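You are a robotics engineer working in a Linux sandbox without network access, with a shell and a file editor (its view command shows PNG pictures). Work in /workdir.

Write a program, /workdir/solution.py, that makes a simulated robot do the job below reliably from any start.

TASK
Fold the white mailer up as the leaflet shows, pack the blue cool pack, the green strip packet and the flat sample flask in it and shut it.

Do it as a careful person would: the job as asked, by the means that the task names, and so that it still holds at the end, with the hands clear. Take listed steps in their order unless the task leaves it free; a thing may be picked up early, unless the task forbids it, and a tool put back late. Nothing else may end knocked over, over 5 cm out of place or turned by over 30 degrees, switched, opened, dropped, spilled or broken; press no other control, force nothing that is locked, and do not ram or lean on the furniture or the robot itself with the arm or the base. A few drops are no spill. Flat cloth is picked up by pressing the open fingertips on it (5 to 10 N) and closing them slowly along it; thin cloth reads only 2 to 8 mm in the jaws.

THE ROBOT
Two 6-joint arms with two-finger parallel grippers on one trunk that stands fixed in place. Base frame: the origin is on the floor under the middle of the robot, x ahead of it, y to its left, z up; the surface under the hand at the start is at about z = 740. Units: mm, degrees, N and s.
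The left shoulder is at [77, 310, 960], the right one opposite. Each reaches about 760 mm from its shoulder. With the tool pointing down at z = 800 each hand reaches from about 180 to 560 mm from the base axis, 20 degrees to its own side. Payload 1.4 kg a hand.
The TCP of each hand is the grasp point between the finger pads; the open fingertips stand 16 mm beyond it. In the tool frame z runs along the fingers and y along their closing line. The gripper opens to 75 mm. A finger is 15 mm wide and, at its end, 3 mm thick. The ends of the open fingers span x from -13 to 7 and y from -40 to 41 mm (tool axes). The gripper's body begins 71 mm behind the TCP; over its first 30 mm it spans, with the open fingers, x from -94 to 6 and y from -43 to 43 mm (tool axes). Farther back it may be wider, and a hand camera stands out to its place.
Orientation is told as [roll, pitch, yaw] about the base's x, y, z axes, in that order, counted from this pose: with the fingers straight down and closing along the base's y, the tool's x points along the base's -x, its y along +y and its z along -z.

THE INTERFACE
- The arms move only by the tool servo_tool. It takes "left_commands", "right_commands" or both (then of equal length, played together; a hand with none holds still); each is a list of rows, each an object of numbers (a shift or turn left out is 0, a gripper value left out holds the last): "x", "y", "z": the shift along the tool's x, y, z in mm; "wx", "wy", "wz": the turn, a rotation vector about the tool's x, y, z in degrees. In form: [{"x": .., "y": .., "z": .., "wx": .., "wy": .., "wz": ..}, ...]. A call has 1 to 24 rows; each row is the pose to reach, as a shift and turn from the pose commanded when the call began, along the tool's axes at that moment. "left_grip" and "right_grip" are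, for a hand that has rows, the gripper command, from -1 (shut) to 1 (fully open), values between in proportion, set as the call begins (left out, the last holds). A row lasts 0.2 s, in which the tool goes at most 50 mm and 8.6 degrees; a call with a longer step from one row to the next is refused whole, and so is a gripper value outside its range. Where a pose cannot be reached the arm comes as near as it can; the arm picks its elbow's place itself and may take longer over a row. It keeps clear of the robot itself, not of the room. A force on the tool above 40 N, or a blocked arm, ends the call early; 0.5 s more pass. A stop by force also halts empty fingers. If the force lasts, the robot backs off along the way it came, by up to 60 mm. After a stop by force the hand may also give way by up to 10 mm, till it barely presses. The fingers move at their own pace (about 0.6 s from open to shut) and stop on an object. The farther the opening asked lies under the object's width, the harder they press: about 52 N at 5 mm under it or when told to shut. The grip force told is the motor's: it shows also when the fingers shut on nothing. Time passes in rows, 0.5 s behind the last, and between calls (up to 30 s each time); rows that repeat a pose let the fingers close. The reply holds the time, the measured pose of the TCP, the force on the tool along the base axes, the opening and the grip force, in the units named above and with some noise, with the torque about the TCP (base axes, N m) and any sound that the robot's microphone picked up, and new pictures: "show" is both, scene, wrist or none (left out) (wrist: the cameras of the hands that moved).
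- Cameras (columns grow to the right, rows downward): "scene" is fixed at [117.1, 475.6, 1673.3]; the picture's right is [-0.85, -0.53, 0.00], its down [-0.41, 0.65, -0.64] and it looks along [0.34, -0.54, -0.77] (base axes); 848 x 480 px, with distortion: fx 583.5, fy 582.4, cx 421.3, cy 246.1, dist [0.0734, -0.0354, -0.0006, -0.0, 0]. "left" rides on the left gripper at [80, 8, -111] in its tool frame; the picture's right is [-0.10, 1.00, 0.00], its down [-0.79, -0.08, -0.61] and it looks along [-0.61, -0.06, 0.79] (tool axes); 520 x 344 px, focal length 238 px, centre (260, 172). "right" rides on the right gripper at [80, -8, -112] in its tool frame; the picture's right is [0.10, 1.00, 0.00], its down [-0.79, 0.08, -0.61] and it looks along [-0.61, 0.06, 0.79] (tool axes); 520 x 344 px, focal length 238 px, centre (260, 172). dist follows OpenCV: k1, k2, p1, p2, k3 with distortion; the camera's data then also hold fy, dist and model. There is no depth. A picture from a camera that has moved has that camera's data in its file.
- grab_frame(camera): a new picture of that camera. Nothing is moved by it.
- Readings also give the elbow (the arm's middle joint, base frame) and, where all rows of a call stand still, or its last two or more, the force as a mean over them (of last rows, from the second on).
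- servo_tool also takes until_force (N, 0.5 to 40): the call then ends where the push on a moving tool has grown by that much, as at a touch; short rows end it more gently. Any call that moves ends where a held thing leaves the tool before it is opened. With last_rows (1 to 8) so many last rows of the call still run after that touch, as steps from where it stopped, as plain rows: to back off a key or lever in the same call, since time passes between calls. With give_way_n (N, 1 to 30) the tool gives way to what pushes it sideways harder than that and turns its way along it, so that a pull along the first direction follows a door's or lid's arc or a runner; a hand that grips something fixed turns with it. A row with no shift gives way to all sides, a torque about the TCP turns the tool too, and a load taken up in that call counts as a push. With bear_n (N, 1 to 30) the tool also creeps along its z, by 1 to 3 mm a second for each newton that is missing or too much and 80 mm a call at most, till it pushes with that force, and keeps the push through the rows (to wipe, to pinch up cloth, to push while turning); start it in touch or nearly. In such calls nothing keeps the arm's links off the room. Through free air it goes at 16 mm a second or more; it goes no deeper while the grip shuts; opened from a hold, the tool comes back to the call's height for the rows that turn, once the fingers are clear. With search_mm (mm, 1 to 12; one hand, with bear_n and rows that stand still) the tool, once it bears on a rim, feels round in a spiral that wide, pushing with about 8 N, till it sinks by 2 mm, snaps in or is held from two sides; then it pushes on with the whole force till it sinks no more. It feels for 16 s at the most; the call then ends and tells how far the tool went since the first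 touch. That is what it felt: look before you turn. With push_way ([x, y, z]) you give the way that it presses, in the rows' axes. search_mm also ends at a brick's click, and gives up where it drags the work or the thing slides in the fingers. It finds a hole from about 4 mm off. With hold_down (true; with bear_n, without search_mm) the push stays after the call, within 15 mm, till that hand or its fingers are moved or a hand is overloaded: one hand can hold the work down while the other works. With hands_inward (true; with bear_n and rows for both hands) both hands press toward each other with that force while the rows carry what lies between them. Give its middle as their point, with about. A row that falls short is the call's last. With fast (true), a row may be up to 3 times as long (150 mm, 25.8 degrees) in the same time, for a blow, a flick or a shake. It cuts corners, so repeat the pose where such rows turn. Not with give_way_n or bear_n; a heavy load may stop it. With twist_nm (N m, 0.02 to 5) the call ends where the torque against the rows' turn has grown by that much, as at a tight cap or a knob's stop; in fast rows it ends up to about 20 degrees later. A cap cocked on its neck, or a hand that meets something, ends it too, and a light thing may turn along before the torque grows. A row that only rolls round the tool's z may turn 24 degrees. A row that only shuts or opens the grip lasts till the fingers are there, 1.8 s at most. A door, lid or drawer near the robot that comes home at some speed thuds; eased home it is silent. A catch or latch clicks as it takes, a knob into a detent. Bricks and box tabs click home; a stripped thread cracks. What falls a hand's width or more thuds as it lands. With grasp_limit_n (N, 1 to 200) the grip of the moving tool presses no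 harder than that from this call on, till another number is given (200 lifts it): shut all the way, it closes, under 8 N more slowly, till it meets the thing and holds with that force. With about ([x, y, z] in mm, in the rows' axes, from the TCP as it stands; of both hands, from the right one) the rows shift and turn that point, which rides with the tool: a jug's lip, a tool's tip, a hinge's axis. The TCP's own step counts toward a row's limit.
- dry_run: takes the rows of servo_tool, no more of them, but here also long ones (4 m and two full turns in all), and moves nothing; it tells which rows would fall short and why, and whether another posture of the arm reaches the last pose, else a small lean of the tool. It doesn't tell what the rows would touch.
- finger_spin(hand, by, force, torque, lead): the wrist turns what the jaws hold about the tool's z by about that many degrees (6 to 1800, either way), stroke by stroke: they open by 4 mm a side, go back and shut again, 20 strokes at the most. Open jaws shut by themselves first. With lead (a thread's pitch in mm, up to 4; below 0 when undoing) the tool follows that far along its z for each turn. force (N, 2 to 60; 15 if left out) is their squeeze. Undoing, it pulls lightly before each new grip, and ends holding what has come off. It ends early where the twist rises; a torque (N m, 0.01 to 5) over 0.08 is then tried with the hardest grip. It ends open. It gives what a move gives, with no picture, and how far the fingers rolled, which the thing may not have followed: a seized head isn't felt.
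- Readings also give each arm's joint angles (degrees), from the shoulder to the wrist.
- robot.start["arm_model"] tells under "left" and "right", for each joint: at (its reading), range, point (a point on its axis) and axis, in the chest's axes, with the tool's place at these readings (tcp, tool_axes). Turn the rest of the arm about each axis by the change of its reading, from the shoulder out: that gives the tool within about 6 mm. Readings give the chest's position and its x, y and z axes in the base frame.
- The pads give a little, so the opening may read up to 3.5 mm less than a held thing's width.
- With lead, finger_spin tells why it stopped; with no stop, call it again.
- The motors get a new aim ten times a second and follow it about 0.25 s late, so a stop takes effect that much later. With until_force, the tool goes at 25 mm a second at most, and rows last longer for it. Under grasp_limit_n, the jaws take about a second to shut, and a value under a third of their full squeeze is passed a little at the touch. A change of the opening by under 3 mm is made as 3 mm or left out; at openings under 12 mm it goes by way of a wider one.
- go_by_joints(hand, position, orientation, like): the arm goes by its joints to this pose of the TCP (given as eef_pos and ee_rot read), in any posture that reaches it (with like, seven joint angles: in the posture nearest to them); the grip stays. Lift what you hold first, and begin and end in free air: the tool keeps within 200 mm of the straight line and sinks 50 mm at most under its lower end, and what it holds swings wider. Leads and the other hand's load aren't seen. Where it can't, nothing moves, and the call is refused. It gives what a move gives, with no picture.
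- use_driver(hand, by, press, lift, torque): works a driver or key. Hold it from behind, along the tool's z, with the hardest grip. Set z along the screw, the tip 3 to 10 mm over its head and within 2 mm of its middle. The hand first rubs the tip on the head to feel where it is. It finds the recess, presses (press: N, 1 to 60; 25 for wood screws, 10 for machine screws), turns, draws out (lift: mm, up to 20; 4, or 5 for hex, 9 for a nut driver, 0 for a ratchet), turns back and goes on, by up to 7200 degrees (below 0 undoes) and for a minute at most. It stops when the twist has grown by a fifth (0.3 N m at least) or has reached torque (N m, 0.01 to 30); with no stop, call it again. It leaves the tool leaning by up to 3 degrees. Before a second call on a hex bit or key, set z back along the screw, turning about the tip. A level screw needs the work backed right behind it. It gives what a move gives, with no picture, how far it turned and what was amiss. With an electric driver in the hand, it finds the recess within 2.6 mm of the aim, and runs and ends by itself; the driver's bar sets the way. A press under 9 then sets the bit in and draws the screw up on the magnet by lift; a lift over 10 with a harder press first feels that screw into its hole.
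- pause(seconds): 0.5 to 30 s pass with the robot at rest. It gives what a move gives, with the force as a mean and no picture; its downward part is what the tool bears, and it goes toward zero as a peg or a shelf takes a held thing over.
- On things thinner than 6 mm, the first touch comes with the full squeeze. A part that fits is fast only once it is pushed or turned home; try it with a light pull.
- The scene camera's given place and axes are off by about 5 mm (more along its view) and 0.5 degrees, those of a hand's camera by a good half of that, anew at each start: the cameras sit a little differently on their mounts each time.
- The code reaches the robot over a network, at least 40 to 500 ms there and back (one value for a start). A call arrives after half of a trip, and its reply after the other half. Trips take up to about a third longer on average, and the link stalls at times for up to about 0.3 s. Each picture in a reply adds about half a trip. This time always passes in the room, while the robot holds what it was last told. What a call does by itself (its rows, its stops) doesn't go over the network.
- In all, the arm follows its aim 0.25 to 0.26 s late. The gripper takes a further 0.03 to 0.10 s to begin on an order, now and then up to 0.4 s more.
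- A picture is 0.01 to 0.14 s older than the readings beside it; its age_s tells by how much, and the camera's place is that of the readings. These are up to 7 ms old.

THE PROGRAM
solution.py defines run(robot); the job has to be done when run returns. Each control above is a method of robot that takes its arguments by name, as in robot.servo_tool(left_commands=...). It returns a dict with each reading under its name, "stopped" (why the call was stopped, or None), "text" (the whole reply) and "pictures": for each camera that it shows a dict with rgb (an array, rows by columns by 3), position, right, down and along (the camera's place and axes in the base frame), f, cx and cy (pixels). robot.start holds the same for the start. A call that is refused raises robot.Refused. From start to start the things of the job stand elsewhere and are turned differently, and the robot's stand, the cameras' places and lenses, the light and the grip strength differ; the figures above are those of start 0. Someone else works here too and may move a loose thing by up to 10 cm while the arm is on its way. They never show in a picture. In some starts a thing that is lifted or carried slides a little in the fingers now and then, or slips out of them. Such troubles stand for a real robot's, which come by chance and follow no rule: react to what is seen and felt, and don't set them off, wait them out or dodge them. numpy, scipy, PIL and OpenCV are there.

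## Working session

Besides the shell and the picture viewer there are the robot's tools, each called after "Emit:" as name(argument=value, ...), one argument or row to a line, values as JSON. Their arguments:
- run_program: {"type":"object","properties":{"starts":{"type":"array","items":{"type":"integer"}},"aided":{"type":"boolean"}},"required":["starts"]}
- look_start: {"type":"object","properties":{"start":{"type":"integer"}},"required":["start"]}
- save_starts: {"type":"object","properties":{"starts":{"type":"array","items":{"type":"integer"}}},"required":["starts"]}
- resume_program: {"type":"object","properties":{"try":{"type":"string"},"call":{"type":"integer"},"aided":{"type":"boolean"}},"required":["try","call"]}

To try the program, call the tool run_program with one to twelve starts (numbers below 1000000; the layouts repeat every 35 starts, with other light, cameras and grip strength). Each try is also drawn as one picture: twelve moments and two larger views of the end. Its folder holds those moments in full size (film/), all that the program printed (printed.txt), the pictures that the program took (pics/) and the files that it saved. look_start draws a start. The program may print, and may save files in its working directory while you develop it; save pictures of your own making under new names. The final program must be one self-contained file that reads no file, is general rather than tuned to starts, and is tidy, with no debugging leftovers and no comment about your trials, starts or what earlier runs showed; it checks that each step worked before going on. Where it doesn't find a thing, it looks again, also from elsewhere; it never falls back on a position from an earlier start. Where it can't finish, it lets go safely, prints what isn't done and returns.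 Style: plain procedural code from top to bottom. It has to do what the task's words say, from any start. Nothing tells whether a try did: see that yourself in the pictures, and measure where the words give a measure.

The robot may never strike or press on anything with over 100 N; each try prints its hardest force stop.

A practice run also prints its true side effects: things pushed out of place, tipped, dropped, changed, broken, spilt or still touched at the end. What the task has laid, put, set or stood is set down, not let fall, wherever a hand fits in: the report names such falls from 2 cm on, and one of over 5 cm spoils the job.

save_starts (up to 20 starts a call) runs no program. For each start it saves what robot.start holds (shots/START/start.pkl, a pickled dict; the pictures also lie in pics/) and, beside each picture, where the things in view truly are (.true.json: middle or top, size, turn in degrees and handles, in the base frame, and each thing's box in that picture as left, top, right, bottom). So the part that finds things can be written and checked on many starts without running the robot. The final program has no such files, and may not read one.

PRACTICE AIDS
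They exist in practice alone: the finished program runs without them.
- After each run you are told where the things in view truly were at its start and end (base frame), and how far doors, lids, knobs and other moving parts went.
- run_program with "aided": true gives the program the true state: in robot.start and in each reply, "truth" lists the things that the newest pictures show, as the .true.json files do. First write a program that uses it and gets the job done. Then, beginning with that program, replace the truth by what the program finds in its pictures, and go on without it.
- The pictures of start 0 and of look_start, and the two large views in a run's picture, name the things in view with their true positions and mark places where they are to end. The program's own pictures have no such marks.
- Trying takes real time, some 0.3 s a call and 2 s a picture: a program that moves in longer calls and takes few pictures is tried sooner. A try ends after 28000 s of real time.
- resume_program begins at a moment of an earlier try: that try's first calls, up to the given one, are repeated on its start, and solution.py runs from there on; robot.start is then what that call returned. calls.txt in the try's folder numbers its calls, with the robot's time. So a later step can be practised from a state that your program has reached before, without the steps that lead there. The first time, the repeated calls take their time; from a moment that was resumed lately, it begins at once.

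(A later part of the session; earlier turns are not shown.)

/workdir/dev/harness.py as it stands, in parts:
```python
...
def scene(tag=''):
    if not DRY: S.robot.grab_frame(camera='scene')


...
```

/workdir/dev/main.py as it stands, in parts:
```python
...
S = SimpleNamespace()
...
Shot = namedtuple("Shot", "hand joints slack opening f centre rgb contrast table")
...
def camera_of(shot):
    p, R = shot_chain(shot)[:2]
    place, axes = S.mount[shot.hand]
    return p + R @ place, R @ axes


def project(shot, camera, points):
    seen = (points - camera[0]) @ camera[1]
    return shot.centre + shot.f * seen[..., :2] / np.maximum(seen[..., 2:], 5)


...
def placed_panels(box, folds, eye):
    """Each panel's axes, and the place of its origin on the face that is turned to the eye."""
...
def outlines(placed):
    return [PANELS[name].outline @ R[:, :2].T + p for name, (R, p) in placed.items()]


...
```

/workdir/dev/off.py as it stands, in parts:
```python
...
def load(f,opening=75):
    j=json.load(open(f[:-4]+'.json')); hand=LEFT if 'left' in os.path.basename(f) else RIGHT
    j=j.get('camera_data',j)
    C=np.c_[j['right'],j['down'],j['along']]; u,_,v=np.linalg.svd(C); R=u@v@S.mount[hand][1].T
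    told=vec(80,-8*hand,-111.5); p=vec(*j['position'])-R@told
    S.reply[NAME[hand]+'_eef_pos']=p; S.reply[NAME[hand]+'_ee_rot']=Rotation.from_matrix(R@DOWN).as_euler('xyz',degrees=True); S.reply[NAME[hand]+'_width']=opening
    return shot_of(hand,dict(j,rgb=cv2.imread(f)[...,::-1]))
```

```bash
cd /workdir/dev; cat harness.py; cat build.py; cat dry.py | head -80; cat off.py; cat ed.py; cat lg.py; nproc; free -g
```

```text
# ================================================================ dev harness
import os, pickle, glob, time, re, traceback
np.set_printoptions(precision=1, suppress=True, linewidth=200)
ORDER = ['front wall', 'back wall', 'lid', 'tuck flap'] + [s + ' ' + n for s in ('left', 'right') for n in ('front ear', 'back ear', 'outer wall', 'wall top', 'inner wall', 'lid wing')]
SHORT = ['F', 'B', 'Lid', 'Tk'] + [s + n for s in 'lr' for n in ('fe', 'be', 'O', 'T', 'I', 'W')]
KEYS = ['front', 'back', 'lid', 'flap'] + [(n, s) for s in (-1, 1) for n in ('front ear', 'back ear', 'outer', 'top', 'inner', 'wing')]
D = SimpleNamespace(n=0, T={}, t=0, f=None, t0=time.time(), verbose=True, strict=True, fits=[], score=0, seen={})
START = int((re.findall(r'start(\d+)', os.getcwd()) or [0])[-1])


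def log(*a):
    print(f'[{D.n} {D.t:.0f}s]', *a, file=D.f, flush=True)


def tbox():
    m = D.T['white mailer']
    return vec(*m['centre'][:2], m['yaw'])


def tfolds():
    return {k: D.T['white mailer ' + n]['now'] for k, n in zip(KEYS, ORDER) if 'white mailer ' + n in D.T}


def tline():
    if 'white mailer' not in D.T:
        return ''
    m = D.T['white mailer']
    return f"box {m['centre'][0]:.0f} {m['centre'][1]:.0f} {m['yaw']:.0f}" + (f" tilt{m['tilt']}" if m['tilt'] else '') + ' ' + ' '.join(
        f"{k}={D.T['white mailer ' + n]['now']:.0f}" for k, n in zip(SHORT, ORDER) if 'white mailer ' + n in D.T and abs(D.T['white mailer ' + n]['now']) > 1.5)


def tip_line(h):
    M = rz(-S.box[2])
    return f"{'LR'[h > 0]} aim{to_box(S.aim[h].at + S.aim[h].R @ (TIP - S.aim[h].point)).round().astype(int)} tip{to_box(point_now(h)).round().astype(int)} f{(M @ felt_force(h)).round().astype(int)} w{width(h):.0f}"


def items_moved():
    out = []
    for n in TNAME.values():
        if n in D.T:
            now = vec(*D.T[n]['centre'], D.T[n]['yaw'], D.T[n]['tilt'])
            if np.abs(now - D.seen.setdefault(n, now)).max() > 2:
                out.append(f"{n.split()[-1]}@{now.astype(int)}")
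                D.seen[n] = now
    return out


class Proxy:
    def __init__(s, robot):
        s.robot, s.start, s.Refused = robot, robot.start, robot.Refused
        s.note(robot.start)

    def note(s, r):
        for t in r.get('truth') or []:
            D.T[t['name']] = t
        D.t = r.get('t', D.t)

    def __getattr__(s, name):
        def call(**kw):
            r = getattr(s.robot, name)(**kw)
            D.n += 1
            s.note(r)
            if name == 'servo_tool':
                S.reply = r
                snd = [l[:90] for l in r['text'].split('\n') if re.search('sound|heard|click|thud|short', l)]
                if D.verbose or r['stopped'] or snd:
                    log(*[tip_line(h) for h in NAME if NAME[h] + '_commands' in kw], '|', tline(), *snd, *items_moved(), *(['STOP ' + r['stopped'][:80]] if r['stopped'] else []))
            return r
        return call


def keep():
    os.makedirs('st', exist_ok=True)
    d = {k: v for k, v in S.__dict__.items() if k != 'robot'}
    d['reply'] = {k: v for k, v in S.reply.items() if k != 'pictures'}
    d['aim'] = {h: tuple(w) for h, w in S.aim.items()}
    d['holds'] = {h: g.__name__ for h, g in S.holds.items()}
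    pickle.dump((d, D.T), open(f'st/{D.n}.pkl', 'wb'))


def setup(robot, res=None):
    D.f = open('log.txt', 'w')
    if res:
        d, D.T = pickle.load(open(glob.glob(f'/workdir/runs/{res[0]}')[0] + f'/st/{res[1]}.pkl', 'rb'))
        S.__dict__.update(d)
        S.aim = {h: Way(*w) for h, w in S.aim.items()}
        S.holds = {h: globals()[g] for h, g in S.holds.items()}
        D.n = res[1]
        S.robot = Proxy(robot)
    else:
        begin(Proxy(robot))


def scene(tag=''):
    if not DRY: S.robot.grab_frame(camera='scene')


_fit = fit_mailer


def fit_mailer(shot, loose=None, *a, **kw):
    before = S.box.copy()
    p0 = shot_chain(shot)[0]
    st = pickle.dumps(dict(n=D.n, shot=tuple(shot._replace(rgb=shot.rgb.astype(np.uint8), contrast=None, table=None)), loose=loose, kw=kw, tone=S.tone, box=S.box, folds=S.folds, offset=S.offset, play=S.play, mount=S.mount, doubt=S.doubt,
        tbox=tbox() if 'white mailer' in D.T else None, tfolds=tfolds()))
    os.makedirs('fits', exist_ok=True); open(f'fits/{D.n:03d}_{len(D.fits):03d}.pkl', 'wb').write(st); D.fits.append(0)
    n = _fit(shot, loose, *a, **kw)
    e = S.box - tbox() if 'white mailer' in D.T else S.box
    log('FIT', 'LR'[shot.hand > 0], f'{D.score:.2f}', n, 'dbox', (S.box - before).round().astype(int), 'err', vec(e[0], e[1], wrap(e[2])).round().astype(int), 'dtcp', (shot_chain(shot)[0] - p0).round().astype(int),
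        *[f'{k}={S.folds[k]:.0f}/{tfolds().get(k)}' for k in loose or {}])
    return n


_search = search


def search(*a):
    r = _search(*a)
    D.score = r[0]
    return r


_spot = spot
TNAME = {'cool pack': 'blue cool pack', 'strip packet': 'green strip packet', 'flask': 'flat sample flask'}


def spot(name, *a):
    D.score = 0
    ok = _spot(name, *a)
    t = D.T.get(TNAME[name])
    log('SPOT', name, ok, f'{D.score:.2f}', S.items.get(name), 'true', t and (t['centre'], wrap(2 * (t['yaw'] + 90 * (t['size'][1] > t['size'][0]))) / 2))
    return ok


_withdraw = withdraw


def withdraw():
    log('FAILED', traceback.format_exc().strip().split('\n')[-1][:200], tline())
    scene()
    _withdraw()


DRY = False
RESUME, FIRST, LAST, SCENES = None, 0, 99, True


def run(robot):
    setup(robot, RESUME)
    for k, step in enumerate(STEPS):
        if FIRST <= k <= LAST:
            ok = attempt(*step)
            if SCENES and k > 4: scene()
            keep()
            log('STEP', k, step[0], 'ok' if ok else 'GAVE UP', f'real {time.time() - D.t0:.0f}s', tline(), *([f'edge {S.edge:.0f} back', S.back[90:211:15]] if k == 0 and ok else []))
            if not ok:
                return
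import sys
src=open('/workdir/dev/main.py').read()
if len(sys.argv)>1:
    src+=open('/workdir/dev/harness.py').read()+'\n\n'+(open(sys.argv[1]).read() if sys.argv[1].endswith('.py') else sys.argv[1])+'\n'
compile(src,'s','exec'); open('/workdir/solution.py','w').write(src)
# runs the steps against a fake robot that follows commands exactly: slips in the code, joint limits, clearances.  dry.py START EDGE BACK [v] [first step]
import sys,os,pickle,json,numpy as np
N,EDGE,BACK=map(int,sys.argv[1:4]); V=len(sys.argv)>4
os.makedirs(f'/tmp/dry_start{N}',exist_ok=True); os.chdir(f'/tmp/dry_start{N}'); sys.path.insert(0,'/workdir'); sys.path.insert(0,'/workdir/dev')
import solution as M, geo
from scipy.spatial.transform import Rotation as Ro
from scipy.spatial import cKDTree
T={}
for c in ('scene','left','right'):
    j=json.load(open(f'/workdir/shots/{N}/pics/000_{c}.true.json'))
    for t in (j if isinstance(j,list) else j.get('things',j)): T.setdefault(t['name'],t)
AIM={}; LASTAIM={}
_cf=M.command_for
def command_for(h,w):
    r=_cf(h,w); AIM[h,tuple(r[0].round(2))]=w; return r
M.command_for=command_for
class Fake:
    Refused=RuntimeError
    def __init__(s):
        s.start=pickle.load(open(f'/workdir/shots/{N}/start.pkl','rb')); s.start.pop('truth',None); s.r=dict(s.start); s.r['text']=''; s.r['stopped']=None; s.t=0; s.cmd=None
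    def servo_tool(s,**k):
        rows=len(k.get('left_commands') or k['right_commands']); worst={}; gap=(999,); hits={}
        fr=sys._getframe(4); where=f'{fr.f_code.co_name}:{fr.f_lineno}'
        for i in range(rows):
            now={}
            for h,n in M.NAME.items():
                p,R=s.cmd[h]
                if n+'_commands' in k:
                    r=k[n+'_commands'][i]; p,R=p+R@[r['x'],r['y'],r['z']],R@M.turn([r['wx'],r['wy'],r['wz']])
                    q,m=M.way_joints(h,M.way(p,R,point=(0,0,0)))
                    if m<worst.get(n,(3,))[0]: worst[n]=(round(m),i+1,q.round().astype(int))
                now[h]=p,R; LASTAIM[h]=AIM.get((h,tuple(p.round(2))),LASTAIM.get(h,M.S.aim[h]))
            if not V and np.linalg.norm(now[1][0]-now[-1][0])>300: continue
            C={h:geo.handpts(h,LASTAIM[h],s.r[M.NAME[h]+'_width'])[0] for h in now}
            if np.linalg.norm(now[1][0]-now[-1][0])<420:
                Tr=cKDTree(np.concatenate([v[::3] for v in C[1].values()]))
                gap=min([gap]+[(round(Tr.query(v[::3],distance_upper_bound=60)[0].min().clip(0,999)),i+1,kk) for kk,v in C[-1].items()])
            if V and rows>3:
                for h,n in M.NAME.items():
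                    if n+'_commands' not in k or h in M.S.holds and 'let_go' not in where: continue
                    for part,P in C[h].items():
                        if part[0]!='f' and P[:,2].min()<765: hits.setdefault(f'{n[0]}:{part}/table',[]).append((round(P[:,2].min()-740),i+1))
                        B=(P[::2]-M.from_box((0,0,0)))@M.rz(M.S.box[2])
                        for name,(R,p) in M.panel_frames(M.S.folds).items():
                            if abs(R[2,2]-1)<2e-2 and abs(p[2])<8: continue
                            L=(B-p)@R; o=M.PANELS[name].outline; L=L[(np.abs(L[:,2]-1.3)<12)&(L[:,:2]>o.min(0)-10).all(1)&(L[:,:2]<o.max(0)+10).all(1)]
                            if len(L):
                                d=np.hypot(geo.polydist(L,o),np.maximum(0,np.abs(L[:,2]-1.3)-1.3)).min()
                                if d<9: hits.setdefault(f'{n[0]}:{part[0]}/{geo.nm(name)}',[]).append((round(d),i+1))
        s.cmd=now; s.r=dict(s.r)
        if worst or gap[0]<20 or hits: print(where,f'({rows})',worst or '',f'gap {gap}' if gap[0]<20 else '',*[f'{a}={min(b)[0]}@{b[0][1]}-{b[-1][1]}' for a,b in hits.items()])
        for h,n in M.NAME.items():
            if n+'_commands' in k:
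                w=M.S.aim[h]; p,R=M.chain(h,M.way_joints(h,w)[0]-M.joint_error(h))[:2]
                s.r[n+'_eef_pos']=p; s.r[n+'_ee_rot']=Ro.from_matrix(R@M.DOWN).as_euler('xyz',degrees=True)
                if n+'_grip' in k:
                    s.r[n+'_width']=(k[n+'_grip']+1)*37.5
                    if k[n+'_grip']==-1: s.r[n+'_width']={10:lambda:M.SIZE[fr.f_locals['name']][1],12:lambda:68}.get(k.get('grasp_limit_n'),lambda:4)()
        s.t+=rows*.2+.7; s.r['t']=s.t; s.r['text']='click'; s.r['stopped']=None; return s.r
    def grab_frame(s,camera): s.t+=.8; return {'pictures':s.start['pictures']}
    def pause(s,seconds): s.t+=seconds; return s.r
M.fit_mailer=lambda *a,**k: 200
def search_mailer(shot,reach,*a): return 1,(M.vec(*T['white mailer']['centre'][:2],T['white mailer']['yaw']) if reach==240 else M.S.box)
M.search_mailer=search_mailer; M.find_mount=lambda s: None
def spot(name,*a):
    t=T.get(M.TNAME[name],dict(centre=(329,-542),yaw=44,size=(2,1))); M.S.items.setdefault(name,M.vec(*t['centre'][:2],t['yaw']+90*(t['size'][1]>t['size'][0]))); return True
M.spot=spot
SEEN=set()
def in_box(n,h,z):
    M.locate(h); r=n in SEEN; SEEN.add(n); return r
M.in_box=in_box
def map_table(s):
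    M.S.edge=EDGE; M.S.back=np.where(np.abs(M.MAP_Y)<230,BACK,1000); M.S.room=np.minimum((M.MAP_X-EDGE)[:,None],500-np.abs(M.MAP_Y))
M.map_table=map_table
_setup=M.setup
def setup(robot,res=None):
    _setup(robot,None); robot.cmd=dict(M.S.command)
M.setup=setup; M.DRY=True; M.FIRST=0; M.keep=lambda:0
if os.environ.get('LAST'): M.LAST=int(os.environ['LAST'])
f=Fake(); M.run(f); print(N,'sim time',round(f.t),'calls',M.D.n,M.S.items.values() if M.LAST<9 else '')
# offline: shots of a run, with the state after a given call
import sys,glob,json,pickle,cv2,os; sys.path.insert(0,'/workdir/dev')
import numpy as np, main as M
from main import *
np.set_printoptions(precision=1,suppress=True,linewidth=200)
def state(run,call=None):
    d=glob.glob(f'/workdir/runs/{run}')[0]; calls=sorted(int(os.path.basename(f)[:-4]) for f in glob.glob(d+'/st/*.pkl'))
    c=calls[0] if call is None else max([k for k in calls if k<=call] or calls[:1])
    st,T=pickle.load(open(f'{d}/st/{c}.pkl','rb')); S.__dict__.update(st); S.aim={h:Way(*w) for h,w in S.aim.items()}
    return d,T
def load(f,opening=75):
    j=json.load(open(f[:-4]+'.json')); hand=LEFT if 'left' in os.path.basename(f) else RIGHT
    j=j.get('camera_data',j)
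    C=np.c_[j['right'],j['down'],j['along']]; u,_,v=np.linalg.svd(C); R=u@v@S.mount[hand][1].T
    told=vec(80,-8*hand,-111.5); p=vec(*j['position'])-R@told
    S.reply[NAME[hand]+'_eef_pos']=p; S.reply[NAME[hand]+'_ee_rot']=Rotation.from_matrix(R@DOWN).as_euler('xyz',degrees=True); S.reply[NAME[hand]+'_width']=opening
    return shot_of(hand,dict(j,rgb=cv2.imread(f)[...,::-1]))
def edit(*pairs, f='/workdir/dev/main.py'):
    s=open(f).read()
    for a,b in zip(pairs[::2],pairs[1::2]):
        assert s.count(a)==1,(s.count(a),a)
        s=s.replace(a,b)
    open(f,'w').write(s)
def func(name,text,f='/workdir/dev/main.py'):
    """replaces a top-level function"""
    import re
    s=open(f).read(); i=s.index('\ndef '+name+'(')+1; m=re.search(r'\n\n\n',s[i:]); j=i+m.start() if m else len(s)
    open(f,'w').write(s[:i]+text.strip('\n')+s[j:])
# prints a run's log, showing only the folds that changed
import sys,re,glob
f=glob.glob(f'/workdir/runs/{sys.argv[1]}*/log.txt')[0]; lo=int(sys.argv[2]) if len(sys.argv)>2 else 0; hi=int(sys.argv[3]) if len(sys.argv)>3 else 1e9
last={}
for l in open(f):
    l=re.sub(r'\[ +','[',re.sub(r' +',' ',l.rstrip())); m=re.match(r'\[(\d+) ',l)
    if '| box' in l:
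        a,b=l.split('| box'); now=dict(re.findall(r'(\w+)=(-?\d+)',b)); rest=re.sub(r' \w+=-?\d+','',b)
        ch=[f'{k}={now.get(k,0)}' for k in {**now,**last} if abs(int(now.get(k,0))-int(last.get(k,0)))>1]
        for c in ch: last[c.split('=')[0]]=c.split('=')[1]
        l=a+'|'+rest+' '+' '.join(ch)
    if not m or lo<=int(m.group(1))<=hi: print(l[:260])
2
               total        used        free      shared  buff/cache   available
Mem:               3           0           3           0           0           3
Swap:              0           0           0
```

```bash
cd /workdir; for d in runs/054* runs/055*; do echo $d $(ls $d/fits 2>/dev/null | wc -l) $(ls $d/st | tr '\n' ' '); done; cd dev; python lg.py 054_start0 | grep -E "FIT|STEP|FAILED" | cut -c1-170 | tail -110
```

```text
runs/054_start0 65 133.pkl 146.pkl 161.pkl 169.pkl 185.pkl 235.pkl 253.pkl 274.pkl 304.pkl 31.pkl 339.pkl 343.pkl 356.pkl 369.pkl 383.pkl 400.pkl 41.pkl 418.pkl 429.pkl 454.pkl 48.pkl 494.pkl 60.pkl 74.pkl 90.pkl
runs/054_start19 15 102.pkl 31.pkl 37.pkl 44.pkl 63.pkl 70.pkl
runs/054_start27 51 161.pkl 174.pkl 189.pkl 197.pkl 214.pkl 254.pkl 272.pkl 293.pkl 31.pkl 37.pkl 378.pkl 44.pkl 58.pkl 65.pkl 87.pkl
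runs/054_start3 13 31.pkl 41.pkl 71.pkl
runs/054_start7 14 102.pkl 29.pkl 37.pkl 44.pkl 63.pkl 70.pkl
runs/055_start27 13
[2 0s] FIT L 0.39 121 dbox [9 -23 3] err [13 7 1] dtcp [-1 -3 0]
[15 16s] FIT L 0.39 135 dbox [-18 -7 -1] err [-6 0 0] dtcp [-1 3 -3]
[15 16s] FIT L 0.36 104 dbox [0 0 0] err [-6 0 0] dtcp [0 1 0]
[15 16s] FIT L 0.47 139 dbox [-2 -1 0] err [-8 -1 -1] dtcp [0 2 0]
[15 16s] FIT L 0.54 148 dbox [0 -1 0] err [-8 -2 -1] dtcp [0 0 0]
[15 16s] FIT L 0.23 55 dbox [0 0 0] err [-8 -2 -1] dtcp [0 0 0]
[15 16s] FIT L 0.32 88 dbox [0 0 0] err [-8 -2 0] dtcp [0 0 0]
[28 32s] FIT R 0.45 143 dbox [-2 -2 0] err [-10 -3 -1] dtcp [-8 -5 -1]
[28 32s] FIT R 0.49 133 dbox [0 0 0] err [-9 -3 -1] dtcp [0 -2 -1]
[28 32s] FIT R 0.59 163 dbox [0 0 0] err [-9 -3 -1] dtcp [-1 -1 0]
[28 32s] FIT R 0.36 102 dbox [0 0 0] err [-9 -3 -1] dtcp [0 0 0]
[28 32s] FIT R 0.31 88 dbox [-1 -1 0] err [-10 -4 -1] dtcp [-1 -1 0]
[28 32s] FIT R 0.14 43 dbox [0 0 0] err [-11 -4 -1] dtcp [0 0 0]
[31 34s] STEP 0 find the mailer ok real 52s box 420 -94 -112 edge 290 back [795 795 790 795 790 785 1030 1035 1050]
[41 43s] STEP 1 find the things to pack ok real 65s box 420 -94 -112
[48 56s] STEP 2 lay the cool pack aside ok real 83s box 420 -94 -112
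[60 79s] STEP 3 lay the strip packet aside ok real 120s box 420 -94 -112
[74 102s] STEP 4 lay the flask aside ok real 154s box 420 -94 -112
[76 104s] FIT L 0.64 180 dbox [0 1 0] err [-11 -3 -1] dtcp [1 0 0]
[77 104s] FIT R 0.43 124 dbox [1 1 0] err [-10 -3 -1] dtcp [1 0 0]
[82 114s] FIT L 0.43 123 dbox [-17 -19 -21] err [-10 -2 -1] dtcp [0 0 0]
[83 114s] FIT R 0.46 127 dbox [2 -1 0] err [-8 -3 -1] dtcp [0 0 0]
[88 122s] FIT L 0.42 121 dbox [-4 -3 1] err [-10 -6 0] dtcp [0 0 0]
[89 122s] FIT R 0.50 140 dbox [3 1 0] err [-7 -4 0] dtcp [0 0 0]
[90 122s] STEP 5 slide the blank into place ok real 205s box 421 3 -37
[91 122s] FIT L 0.43 121 dbox [-2 -1 0] err [-9 -5 0] dtcp [0 0 0]
[92 122s] FIT R 0.52 139 dbox [2 1 0] err [-7 -4 0] dtcp [0 0 0]
[100 141s] FAILED <run_path>.Failed: stopped in row 1 (left hand): the force on the tool passed its limit at 40 N (the readings are from after the stop); the commanded po
[108 150s] FIT L 0.38 103 dbox [-1 -1 1] err [-7 -6 0] dtcp [0 0 0]
[109 150s] FIT R 0.53 128 dbox [0 1 0] err [-6 -5 0] dtcp [0 0 0]
[121 173s] FIT R 0.54 149 dbox [-1 0 0] err [-7 -5 0] dtcp [0 0 0] front=17/17.0
[122 173s] FIT L 0.42 119 dbox [0 0 0] err [-7 -5 0] dtcp [0 0 0] front=15/17.0
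[133 192s] STEP 6 raise the front wall ok real 357s box 416 -1 -36 F=50
[135 193s] FIT L 0.41 116 dbox [-5 -3 0] err [-8 -4 -1] dtcp [0 0 0] front=51/50.0
[144 221s] FIT L 0.40 116 dbox [8 0 -1] err [-9 -4 -1] dtcp [0 0 0] front=87/86.4
[145 221s] FIT R 0.64 177 dbox [2 0 0] err [-7 -4 -1] dtcp [0 0 0] front=86/86.4
[146 221s] STEP 7 crease the front wall ok real 448s box 424 0 -37 F=86 lfe=-8 rfe=-8
[147 221s] FIT R 0.64 175 dbox [1 0 0] err [-6 -5 -1] dtcp [0 0 0] front=85/86.4
[148 221s] FIT L 0.43 116 dbox [-1 0 0] err [-7 -4 -1] dtcp [0 0 0] front=87/86.4
[161 245s] STEP 8 raise the back wall ok real 508s box 429 -3 -38 F=86 B=85 Lid=10 lfe=-8 rfe=-5
[169 266s] STEP 9 crease the back wall ok real 585s box 451 1 -55 F=86 B=91 lfe=-8 rfe=-5
[172 269s] FIT R 0.59 157 dbox [14 -2 0] err [-3 -5 -1] dtcp [0 0 0] lid=-2/1.2 front=86/85.8 back=87/83.6
[185 287s] STEP 10 fold the right back ear ok real 665s box 418 2 -78 F=86 B=82 Lid=4 lfe=-8 rfe=-5 rbe=100
[188 291s] FIT R 0.42 132 dbox [3 -4 3] err [-6 -8 1] dtcp [0 0 0] lid=-5/1.2 front=81/85.8 back=87/81.6
[193 298s] FIT L 0.37 84 dbox [-2 47 2] err [-15 35 1] dtcp [0 0 0] lid=-8/0.7 front=92/84.5 back=87/79.3
[202 309s] FAILED <run_path>.Failed: the ear was not between the jaws box 411 13 -89 F=84 B=79 lfe=-6 rfe=-5 rbe=100
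[210 317s] FIT R 0.37 94 dbox [2 -140 -2] err [-11 -106 -2] dtcp [0 0 0] lid=-9/0.7 front=90/84.4 back=85/79.0
[212 321s] FAILED <run_path>.Failed: the jaws missed the card box 411 13 -89 F=84 B=79 lfe=-6 rfe=-5 rbe=100
[220 328s] FIT R 0.33 178 dbox [0 95 0] err [-11 -11 -2] dtcp [0 0 0] lid=2/0.7 front=90/84.4 back=78/79.0
[225 334s] FIT L 0.60 162 dbox [-1 7 0] err [-13 -5 -1] dtcp [0 0 0] lid=7/0.7 front=90/85.2 back=73/78.7
[235 346s] STEP 11 fold the left front ear ok real 825s box 410 13 -89 F=85 B=78 lfe=90 rfe=-5 rbe=100
[238 350s] FIT L 0.67 177 dbox [-1 3 0] err [-11 -3 -1] dtcp [0 0 0] lid=5/0.7 front=89/85.1 back=75/78.5
[243 356s] FIT R 0.68 137 dbox [3 -4 0] err [-7 -7 -1] dtcp [0 0 0] lid=0/0.6 front=85/84.6 back=79/78.2
[253 368s] STEP 12 fold the right front ear ok real 900s box 410 3 -89 F=85 B=78 lfe=90 rfe=90 rbe=100
[256 372s] FIT R 0.72 139 dbox [0 0 0] err [-7 -7 -1] dtcp [0 0 0] lid=0/0.6 front=86/84.8 back=79/78.1
[261 378s] FIT L 0.67 122 dbox [-5 2 -1] err [-8 -3 -1] dtcp [0 0 0] lid=3/1.3 front=86/84.8 back=80/80.9
[274 397s] STEP 13 fold the left back ear ok real 996s box 402 4 -101 F=85 B=79 Lid=4 lfe=90 lbe=100 rfe=89 rbe=100
[277 400s] FIT L 0.63 142 dbox [-7 0 -1] err [-8 -3 -1] dtcp [0 0 0] lid=2/2.4 front=86/84.8 back=87/86.6
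[304 438s] STEP 14 roll the left side wall ok real 1139s box 404 2 -88 F=88 B=87 Lid=2 lfe=90 lbe=90 lO=90 lT=85 lI=94 rfe=89 rbe=100
[307 442s] FIT L 0.86 126 dbox [2 -1 0] err [-9 -2 -1] dtcp [0 0 0] lid=3/1.3
[312 448s] FIT R 0.64 121 dbox [-2 -2 -2] err [-5 -4 -2] dtcp [0 0 0] lid=0/1.6
[339 486s] STEP 15 roll the right side wall ok real 1311s box 408 8 -87 F=89 B=89 lfe=90 lbe=90 lO=90 lT=85 lI=94 rfe=90 rbe=90 rO=90 rT=84 rI=95
[343 491s] STEP 16 turn the box for packing ok real 1324s box 400 6 -65 F=89 B=90 lfe=90 lbe=90 lO=90 lT=85 lI=94 rfe=90 rbe=90 rO=90 rT=84 rI=95
[345 493s] FIT L 0.59 160 dbox [3 -1 -1] err [-12 -7 -1] dtcp [0 0 0] lid=0/1.1
[354 510s] FIT L 0.65 280 dbox [0 0 0] err [-7 -5 -1] dtcp [0 0 0] lid=1/0.2
[356 510s] STEP 17 pack the cool pack ok real 1361s box 395 4 -64 F=89 B=90 lfe=90 lbe=90 lO=90 lT=85 lI=94 rfe=90 rbe=90 rO=90 rT=84 rI=95
[358 512s] FIT L 0.63 279 dbox [0 0 0] err [-7 -4 -1] dtcp [0 0 0] lid=1/0.2
[367 528s] FIT L 0.60 189 dbox [1 0 0] err [-6 -5 -1] dtcp [0 0 0] lid=1/0.2
[369 528s] STEP 18 pack the strip packet ok real 1396s box 395 4 -64 F=89 B=90 lfe=90 lbe=90 lO=90 lT=85 lI=94 rfe=90 rbe=90 rO=90 rT=84 rI=95
[372 533s] FIT R 0.79 134 dbox [-1 1 0] err [-7 -4 -1] dtcp [0 0 0] lid=1/0.2
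[381 550s] FIT R 0.74 138 dbox [1 -1 0] err [-6 -5 -1] dtcp [0 0 0] lid=1/0.2
[383 550s] STEP 19 pack the flask ok real 1432s box 395 4 -64 F=89 B=90 lfe=90 lbe=90 lO=90 lT=85 lI=94 rfe=90 rbe=90 rO=90 rT=84 rI=95
[385 553s] FIT L 0.56 177 dbox [0 1 0] err [-6 -4 -1] dtcp [0 0 0] lid=-0/0.2
[390 559s] FIT R 0.73 114 dbox [2 0 1] err [-6 -5 0] dtcp [0 0 0] lid=1/-0.6
[400 573s] STEP 20 fold the right wing ok real 1521s box 387 6 -89 F=90 B=90 lfe=90 lbe=90 lO=90 lT=85 lI=95 rfe=90 rbe=90 rO=90 rT=84 rI=95 rW=96
[403 577s] FIT R 0.76 131 dbox [-1 2 0] err [-6 -5 0] dtcp [0 0 0] lid=1/-0.4
[408 583s] FIT L 0.79 138 dbox [1 1 1] err [-6 -5 0] dtcp [0 0 0] lid=1/-0.0
[418 597s] STEP 21 fold the left wing ok real 1600s box 387 6 -89 F=90 B=90 lfe=90 lbe=90 lO=90 lT=85 lI=95 lW=95 rfe=90 rbe=90 rO=90 rT=84 rI=95 rW=96
[429 615s] STEP 22 crease the flap ok real 1661s box 409 10 -89 F=90 B=90 Tk=48 lfe=90 lbe=90 lO=90 lT=85 lI=95 lW=95 rfe=90 rbe=90 rO=90 rT=84 rI=95 rW=95
[430 615s] FIT L 0.76 224 dbox [1 6 0] err [-8 -4 -1] dtcp [0 0 0] lid=1/0.7 flap=49/47.9
[431 615s] FIT R 0.79 149 dbox [2 -1 0] err [-6 -4 -1] dtcp [0 0 0] lid=1/0.7 flap=49/47.9
[454 646s] STEP 23 tuck the flap in ok real 1763s box 347 2 -72 F=90 B=91 Lid=18 Tk=60 lfe=90 lbe=90 lO=90 lT=85 lI=95 lW=94 rfe=90 rbe=90 rO=90 rT=84 rI=95 rW=95
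[455 646s] FIT L 0.42 100 dbox [-63 -7 17] err [-7 -3 -1] dtcp [0 0 0] lid=80/18.4 flap=100/60.2
[456 646s] FIT R 0.52 45 dbox [0 0 0] err [-7 -3 -1] dtcp [0 0 0] lid=80/18.4 flap=100/60.2
[461 658s] FIT R 0.44 64 dbox [21 32 -14] err [8 2 -11] dtcp [0 0 0] lid=88/20.6 flap=92/74.9
[462 658s] FIT L 0.43 13 dbox [-6 -2 1] err [2 0 -10] dtcp [0 0 0] lid=88/20.6 flap=92/74.9
[462 658s] FAILED <run_path>.Failed: the mailer was not seen box 354 28 -76 F=90 B=91 Lid=21 Tk=75 lfe=90 lbe=90 lO=90 lT=85 lI=95 lW=94 rfe=90 rbe=90 rO=90 rT=84 rI=95 r
[470 666s] FIT L 0.41 81 dbox [-9 -5 10] err [-7 -5 0] dtcp [0 0 0] lid=88/20.6 flap=92/74.9
[471 666s] FIT R 0.46 45 dbox [0 0 0] err [-7 -5 0] dtcp [0 0 0] lid=88/20.6 flap=92/74.9
[476 677s] FIT R 0.46 66 dbox [22 26 -13] err [5 -1 -10] dtcp [0 0 0] lid=88/20.4 flap=92/74.9
[477 677s] FIT L 0.34 8 dbox [-9 -2 1] err [-4 -3 -9] dtcp [0 0 0] lid=88/20.4 flap=92/74.9
[477 677s] FAILED <run_path>.Failed: the mailer was not seen box 364 50 -79 F=90 B=90 Lid=20 Tk=75 lfe=90 lbe=90 lO=90 lT=85 lI=95 lW=94 rfe=90 rbe=90 rO=90 rT=84 rI=95 r
[485 685s] FIT L 0.33 87 dbox [10 -143 -2] err [6 -146 -11] dtcp [0 0 0] lid=85/20.4 flap=92/74.9
[486 685s] FIT R 0.44 31 dbox [1 0 0] err [8 -145 -11] dtcp [0 0 0] lid=84/20.4 flap=90/74.9
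[486 685s] FAILED <run_path>.Failed: the mailer was not seen box 364 50 -79 F=90 B=90 Lid=20 Tk=75 lfe=90 lbe=90 lO=90 lT=85 lI=95 lW=94 rfe=90 rbe=90 rO=90 rT=84 rI=95 r
[494 693s] STEP 24 press the lid shut GAVE UP real 1847s box 364 50 -79 F=90 B=90 Lid=20 Tk=75 lfe=90 lbe=90 lO=90 lT=85 lI=95 lW=94 rfe=90 rbe=90 rO=90 rT=84 rI=95 rW=95ls: cannot access 'runs/055_start27/st': No such file or directory
```

```bash
cd /workdir/dev; cat > ft.py <<'EOF'
# offline tests of locate on saved fits
import sys,glob,pickle,cv2,os; sys.path.insert(0,'/workdir/dev')
import numpy as np, main as M
from main import *
np.set_printoptions(precision=1,suppress=True,linewidth=200)
def getfit(f):
    d=pickle.load(open(f,'rb'))
    for k in ('tone','box','folds','offset','play','mount','doubt'): setattr(S,k,d[k])
    sh=list(d['shot']); rgb=sh[6].astype(np.float32); hand=sh[0]
    r,g,b=rgb.transpose(2,0,1)
    contrast=np.linalg.norm(np.cross(rgb,S.tone[hand]),axis=2).astype(np.float32)
    table=(contrast<.13*np.linalg.norm(rgb,axis=2))&(r>35)&(g/S.tone[hand][1]>.8*b/S.tone[hand][2])
    sh[6:9]=rgb,contrast,table
    return d,Shot(*sh[:9])
def draw(shot,box=None,folds=None,col=(255,0,0),im=None):
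    im=np.ascontiguousarray(shot.rgb.astype(np.uint8)) if im is None else im
    cam=camera_of(shot)
    for o in outlines(placed_panels(S.box if box is None else box,S.folds if folds is None else folds,cam[0])):
        cv2.polylines(im,[np.round(np.clip(project(shot,cam,o),-3000,3000)).astype(np.int32)],True,col,1)
    return im
def montage(ims,n=3,f='/workdir/dev/z.png'):
    while len(ims)%n: ims.append(np.zeros_like(ims[0]))
    cv2.imwrite(f,np.vstack([np.hstack(ims[i:i+n]) for i in range(0,len(ims),n)])[...,::-1])
EOF
python - <<'EOF'
from ft import *
fs=[glob.glob(f'/workdir/runs/054_start0/fits/{n:03d}_*')[0] for n in (188,193,210,455,461)]+sorted(glob.glob('/workdir/runs/054_start19/fits/*'))[-2:]+sorted(glob.glob('/workdir/runs/054_start7/fits/*'))[-2:]
ims=[]
for f in fs:
    d,shot=getfit(f); im=np.ascontiguousarray(shot.rgb.astype(np.uint8)); cv2.putText(im,f[-28:],(5,15),0,.5,(255,255,0)); ims.append(im)
montage(ims)
EOF
ls /workdir/runs/054_start19/pics | tail -20
```

```text
079_right.json
079_right.png
088_left.json
088_left.png
089_right.json
089_right.png
096_left.json
096_left.png
097_scene.json
097_scene.png
105_left.json
105_left.png
106_scene.json
106_scene.png
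114_left.json
114_left.png
115_scene.json
115_scene.png
123_scene.json
123_scene.png
```

View /workdir/dev/z.png

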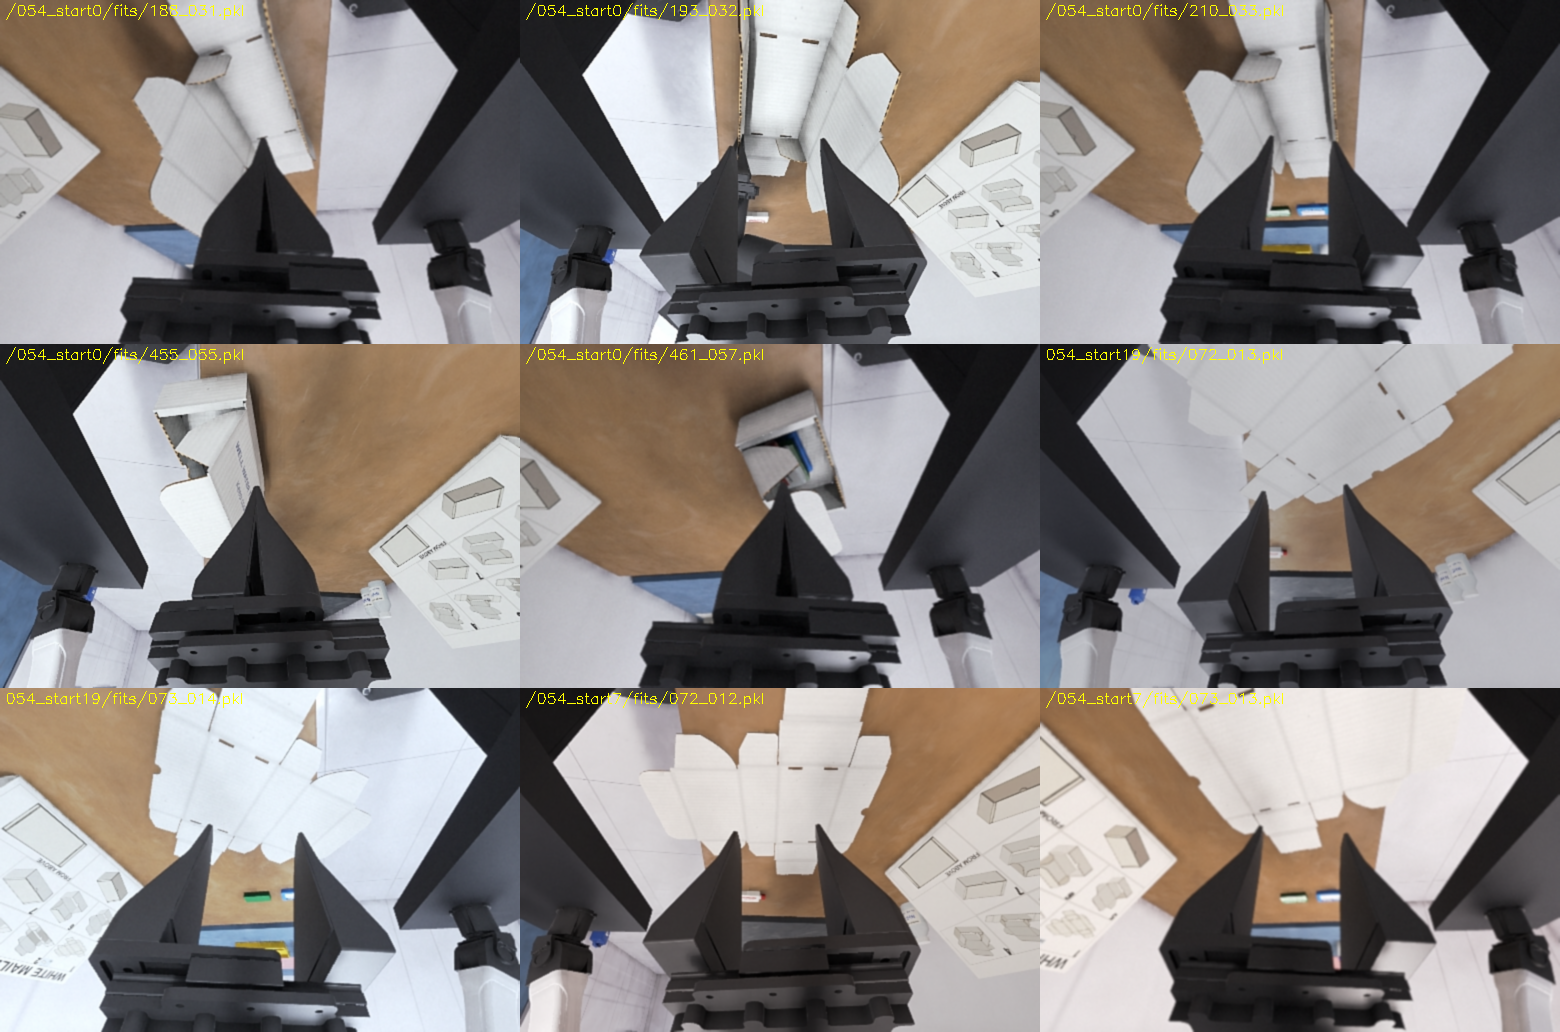

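```bash
cd /workdir/dev; ls /workdir/runs/054_start0/pics/*scene.png | wc -l; python - <<'EOF'
import cv2,glob,numpy as np
fs=sorted(glob.glob('/workdir/runs/054_start0/pics/*scene.png'))
print([f[-13:-10] for f in fs])
fs=[fs[i] for i in (0,1,4,7,12,20)]+sorted(glob.glob('/workdir/runs/054_start19/pics/*scene.png'))[-2:]+sorted(glob.glob('/workdir/runs/054_start7/pics/*scene.png'))[-1:]
ims=[cv2.resize(cv2.imread(f),(565,320)) for f in fs]
cv2.imwrite('z.png',np.vstack([np.hstack(ims[i:i+3]) for i in (0,3,6)]))
EOF
```

```text
27
['000', '109', '121', '158', '172', '188', '197', '214', '233', '243', '266', '285', '307', '338', '374', '378', '391', '404', '418', '435', '453', '464', '489', '498', '513', '522', '529']
```

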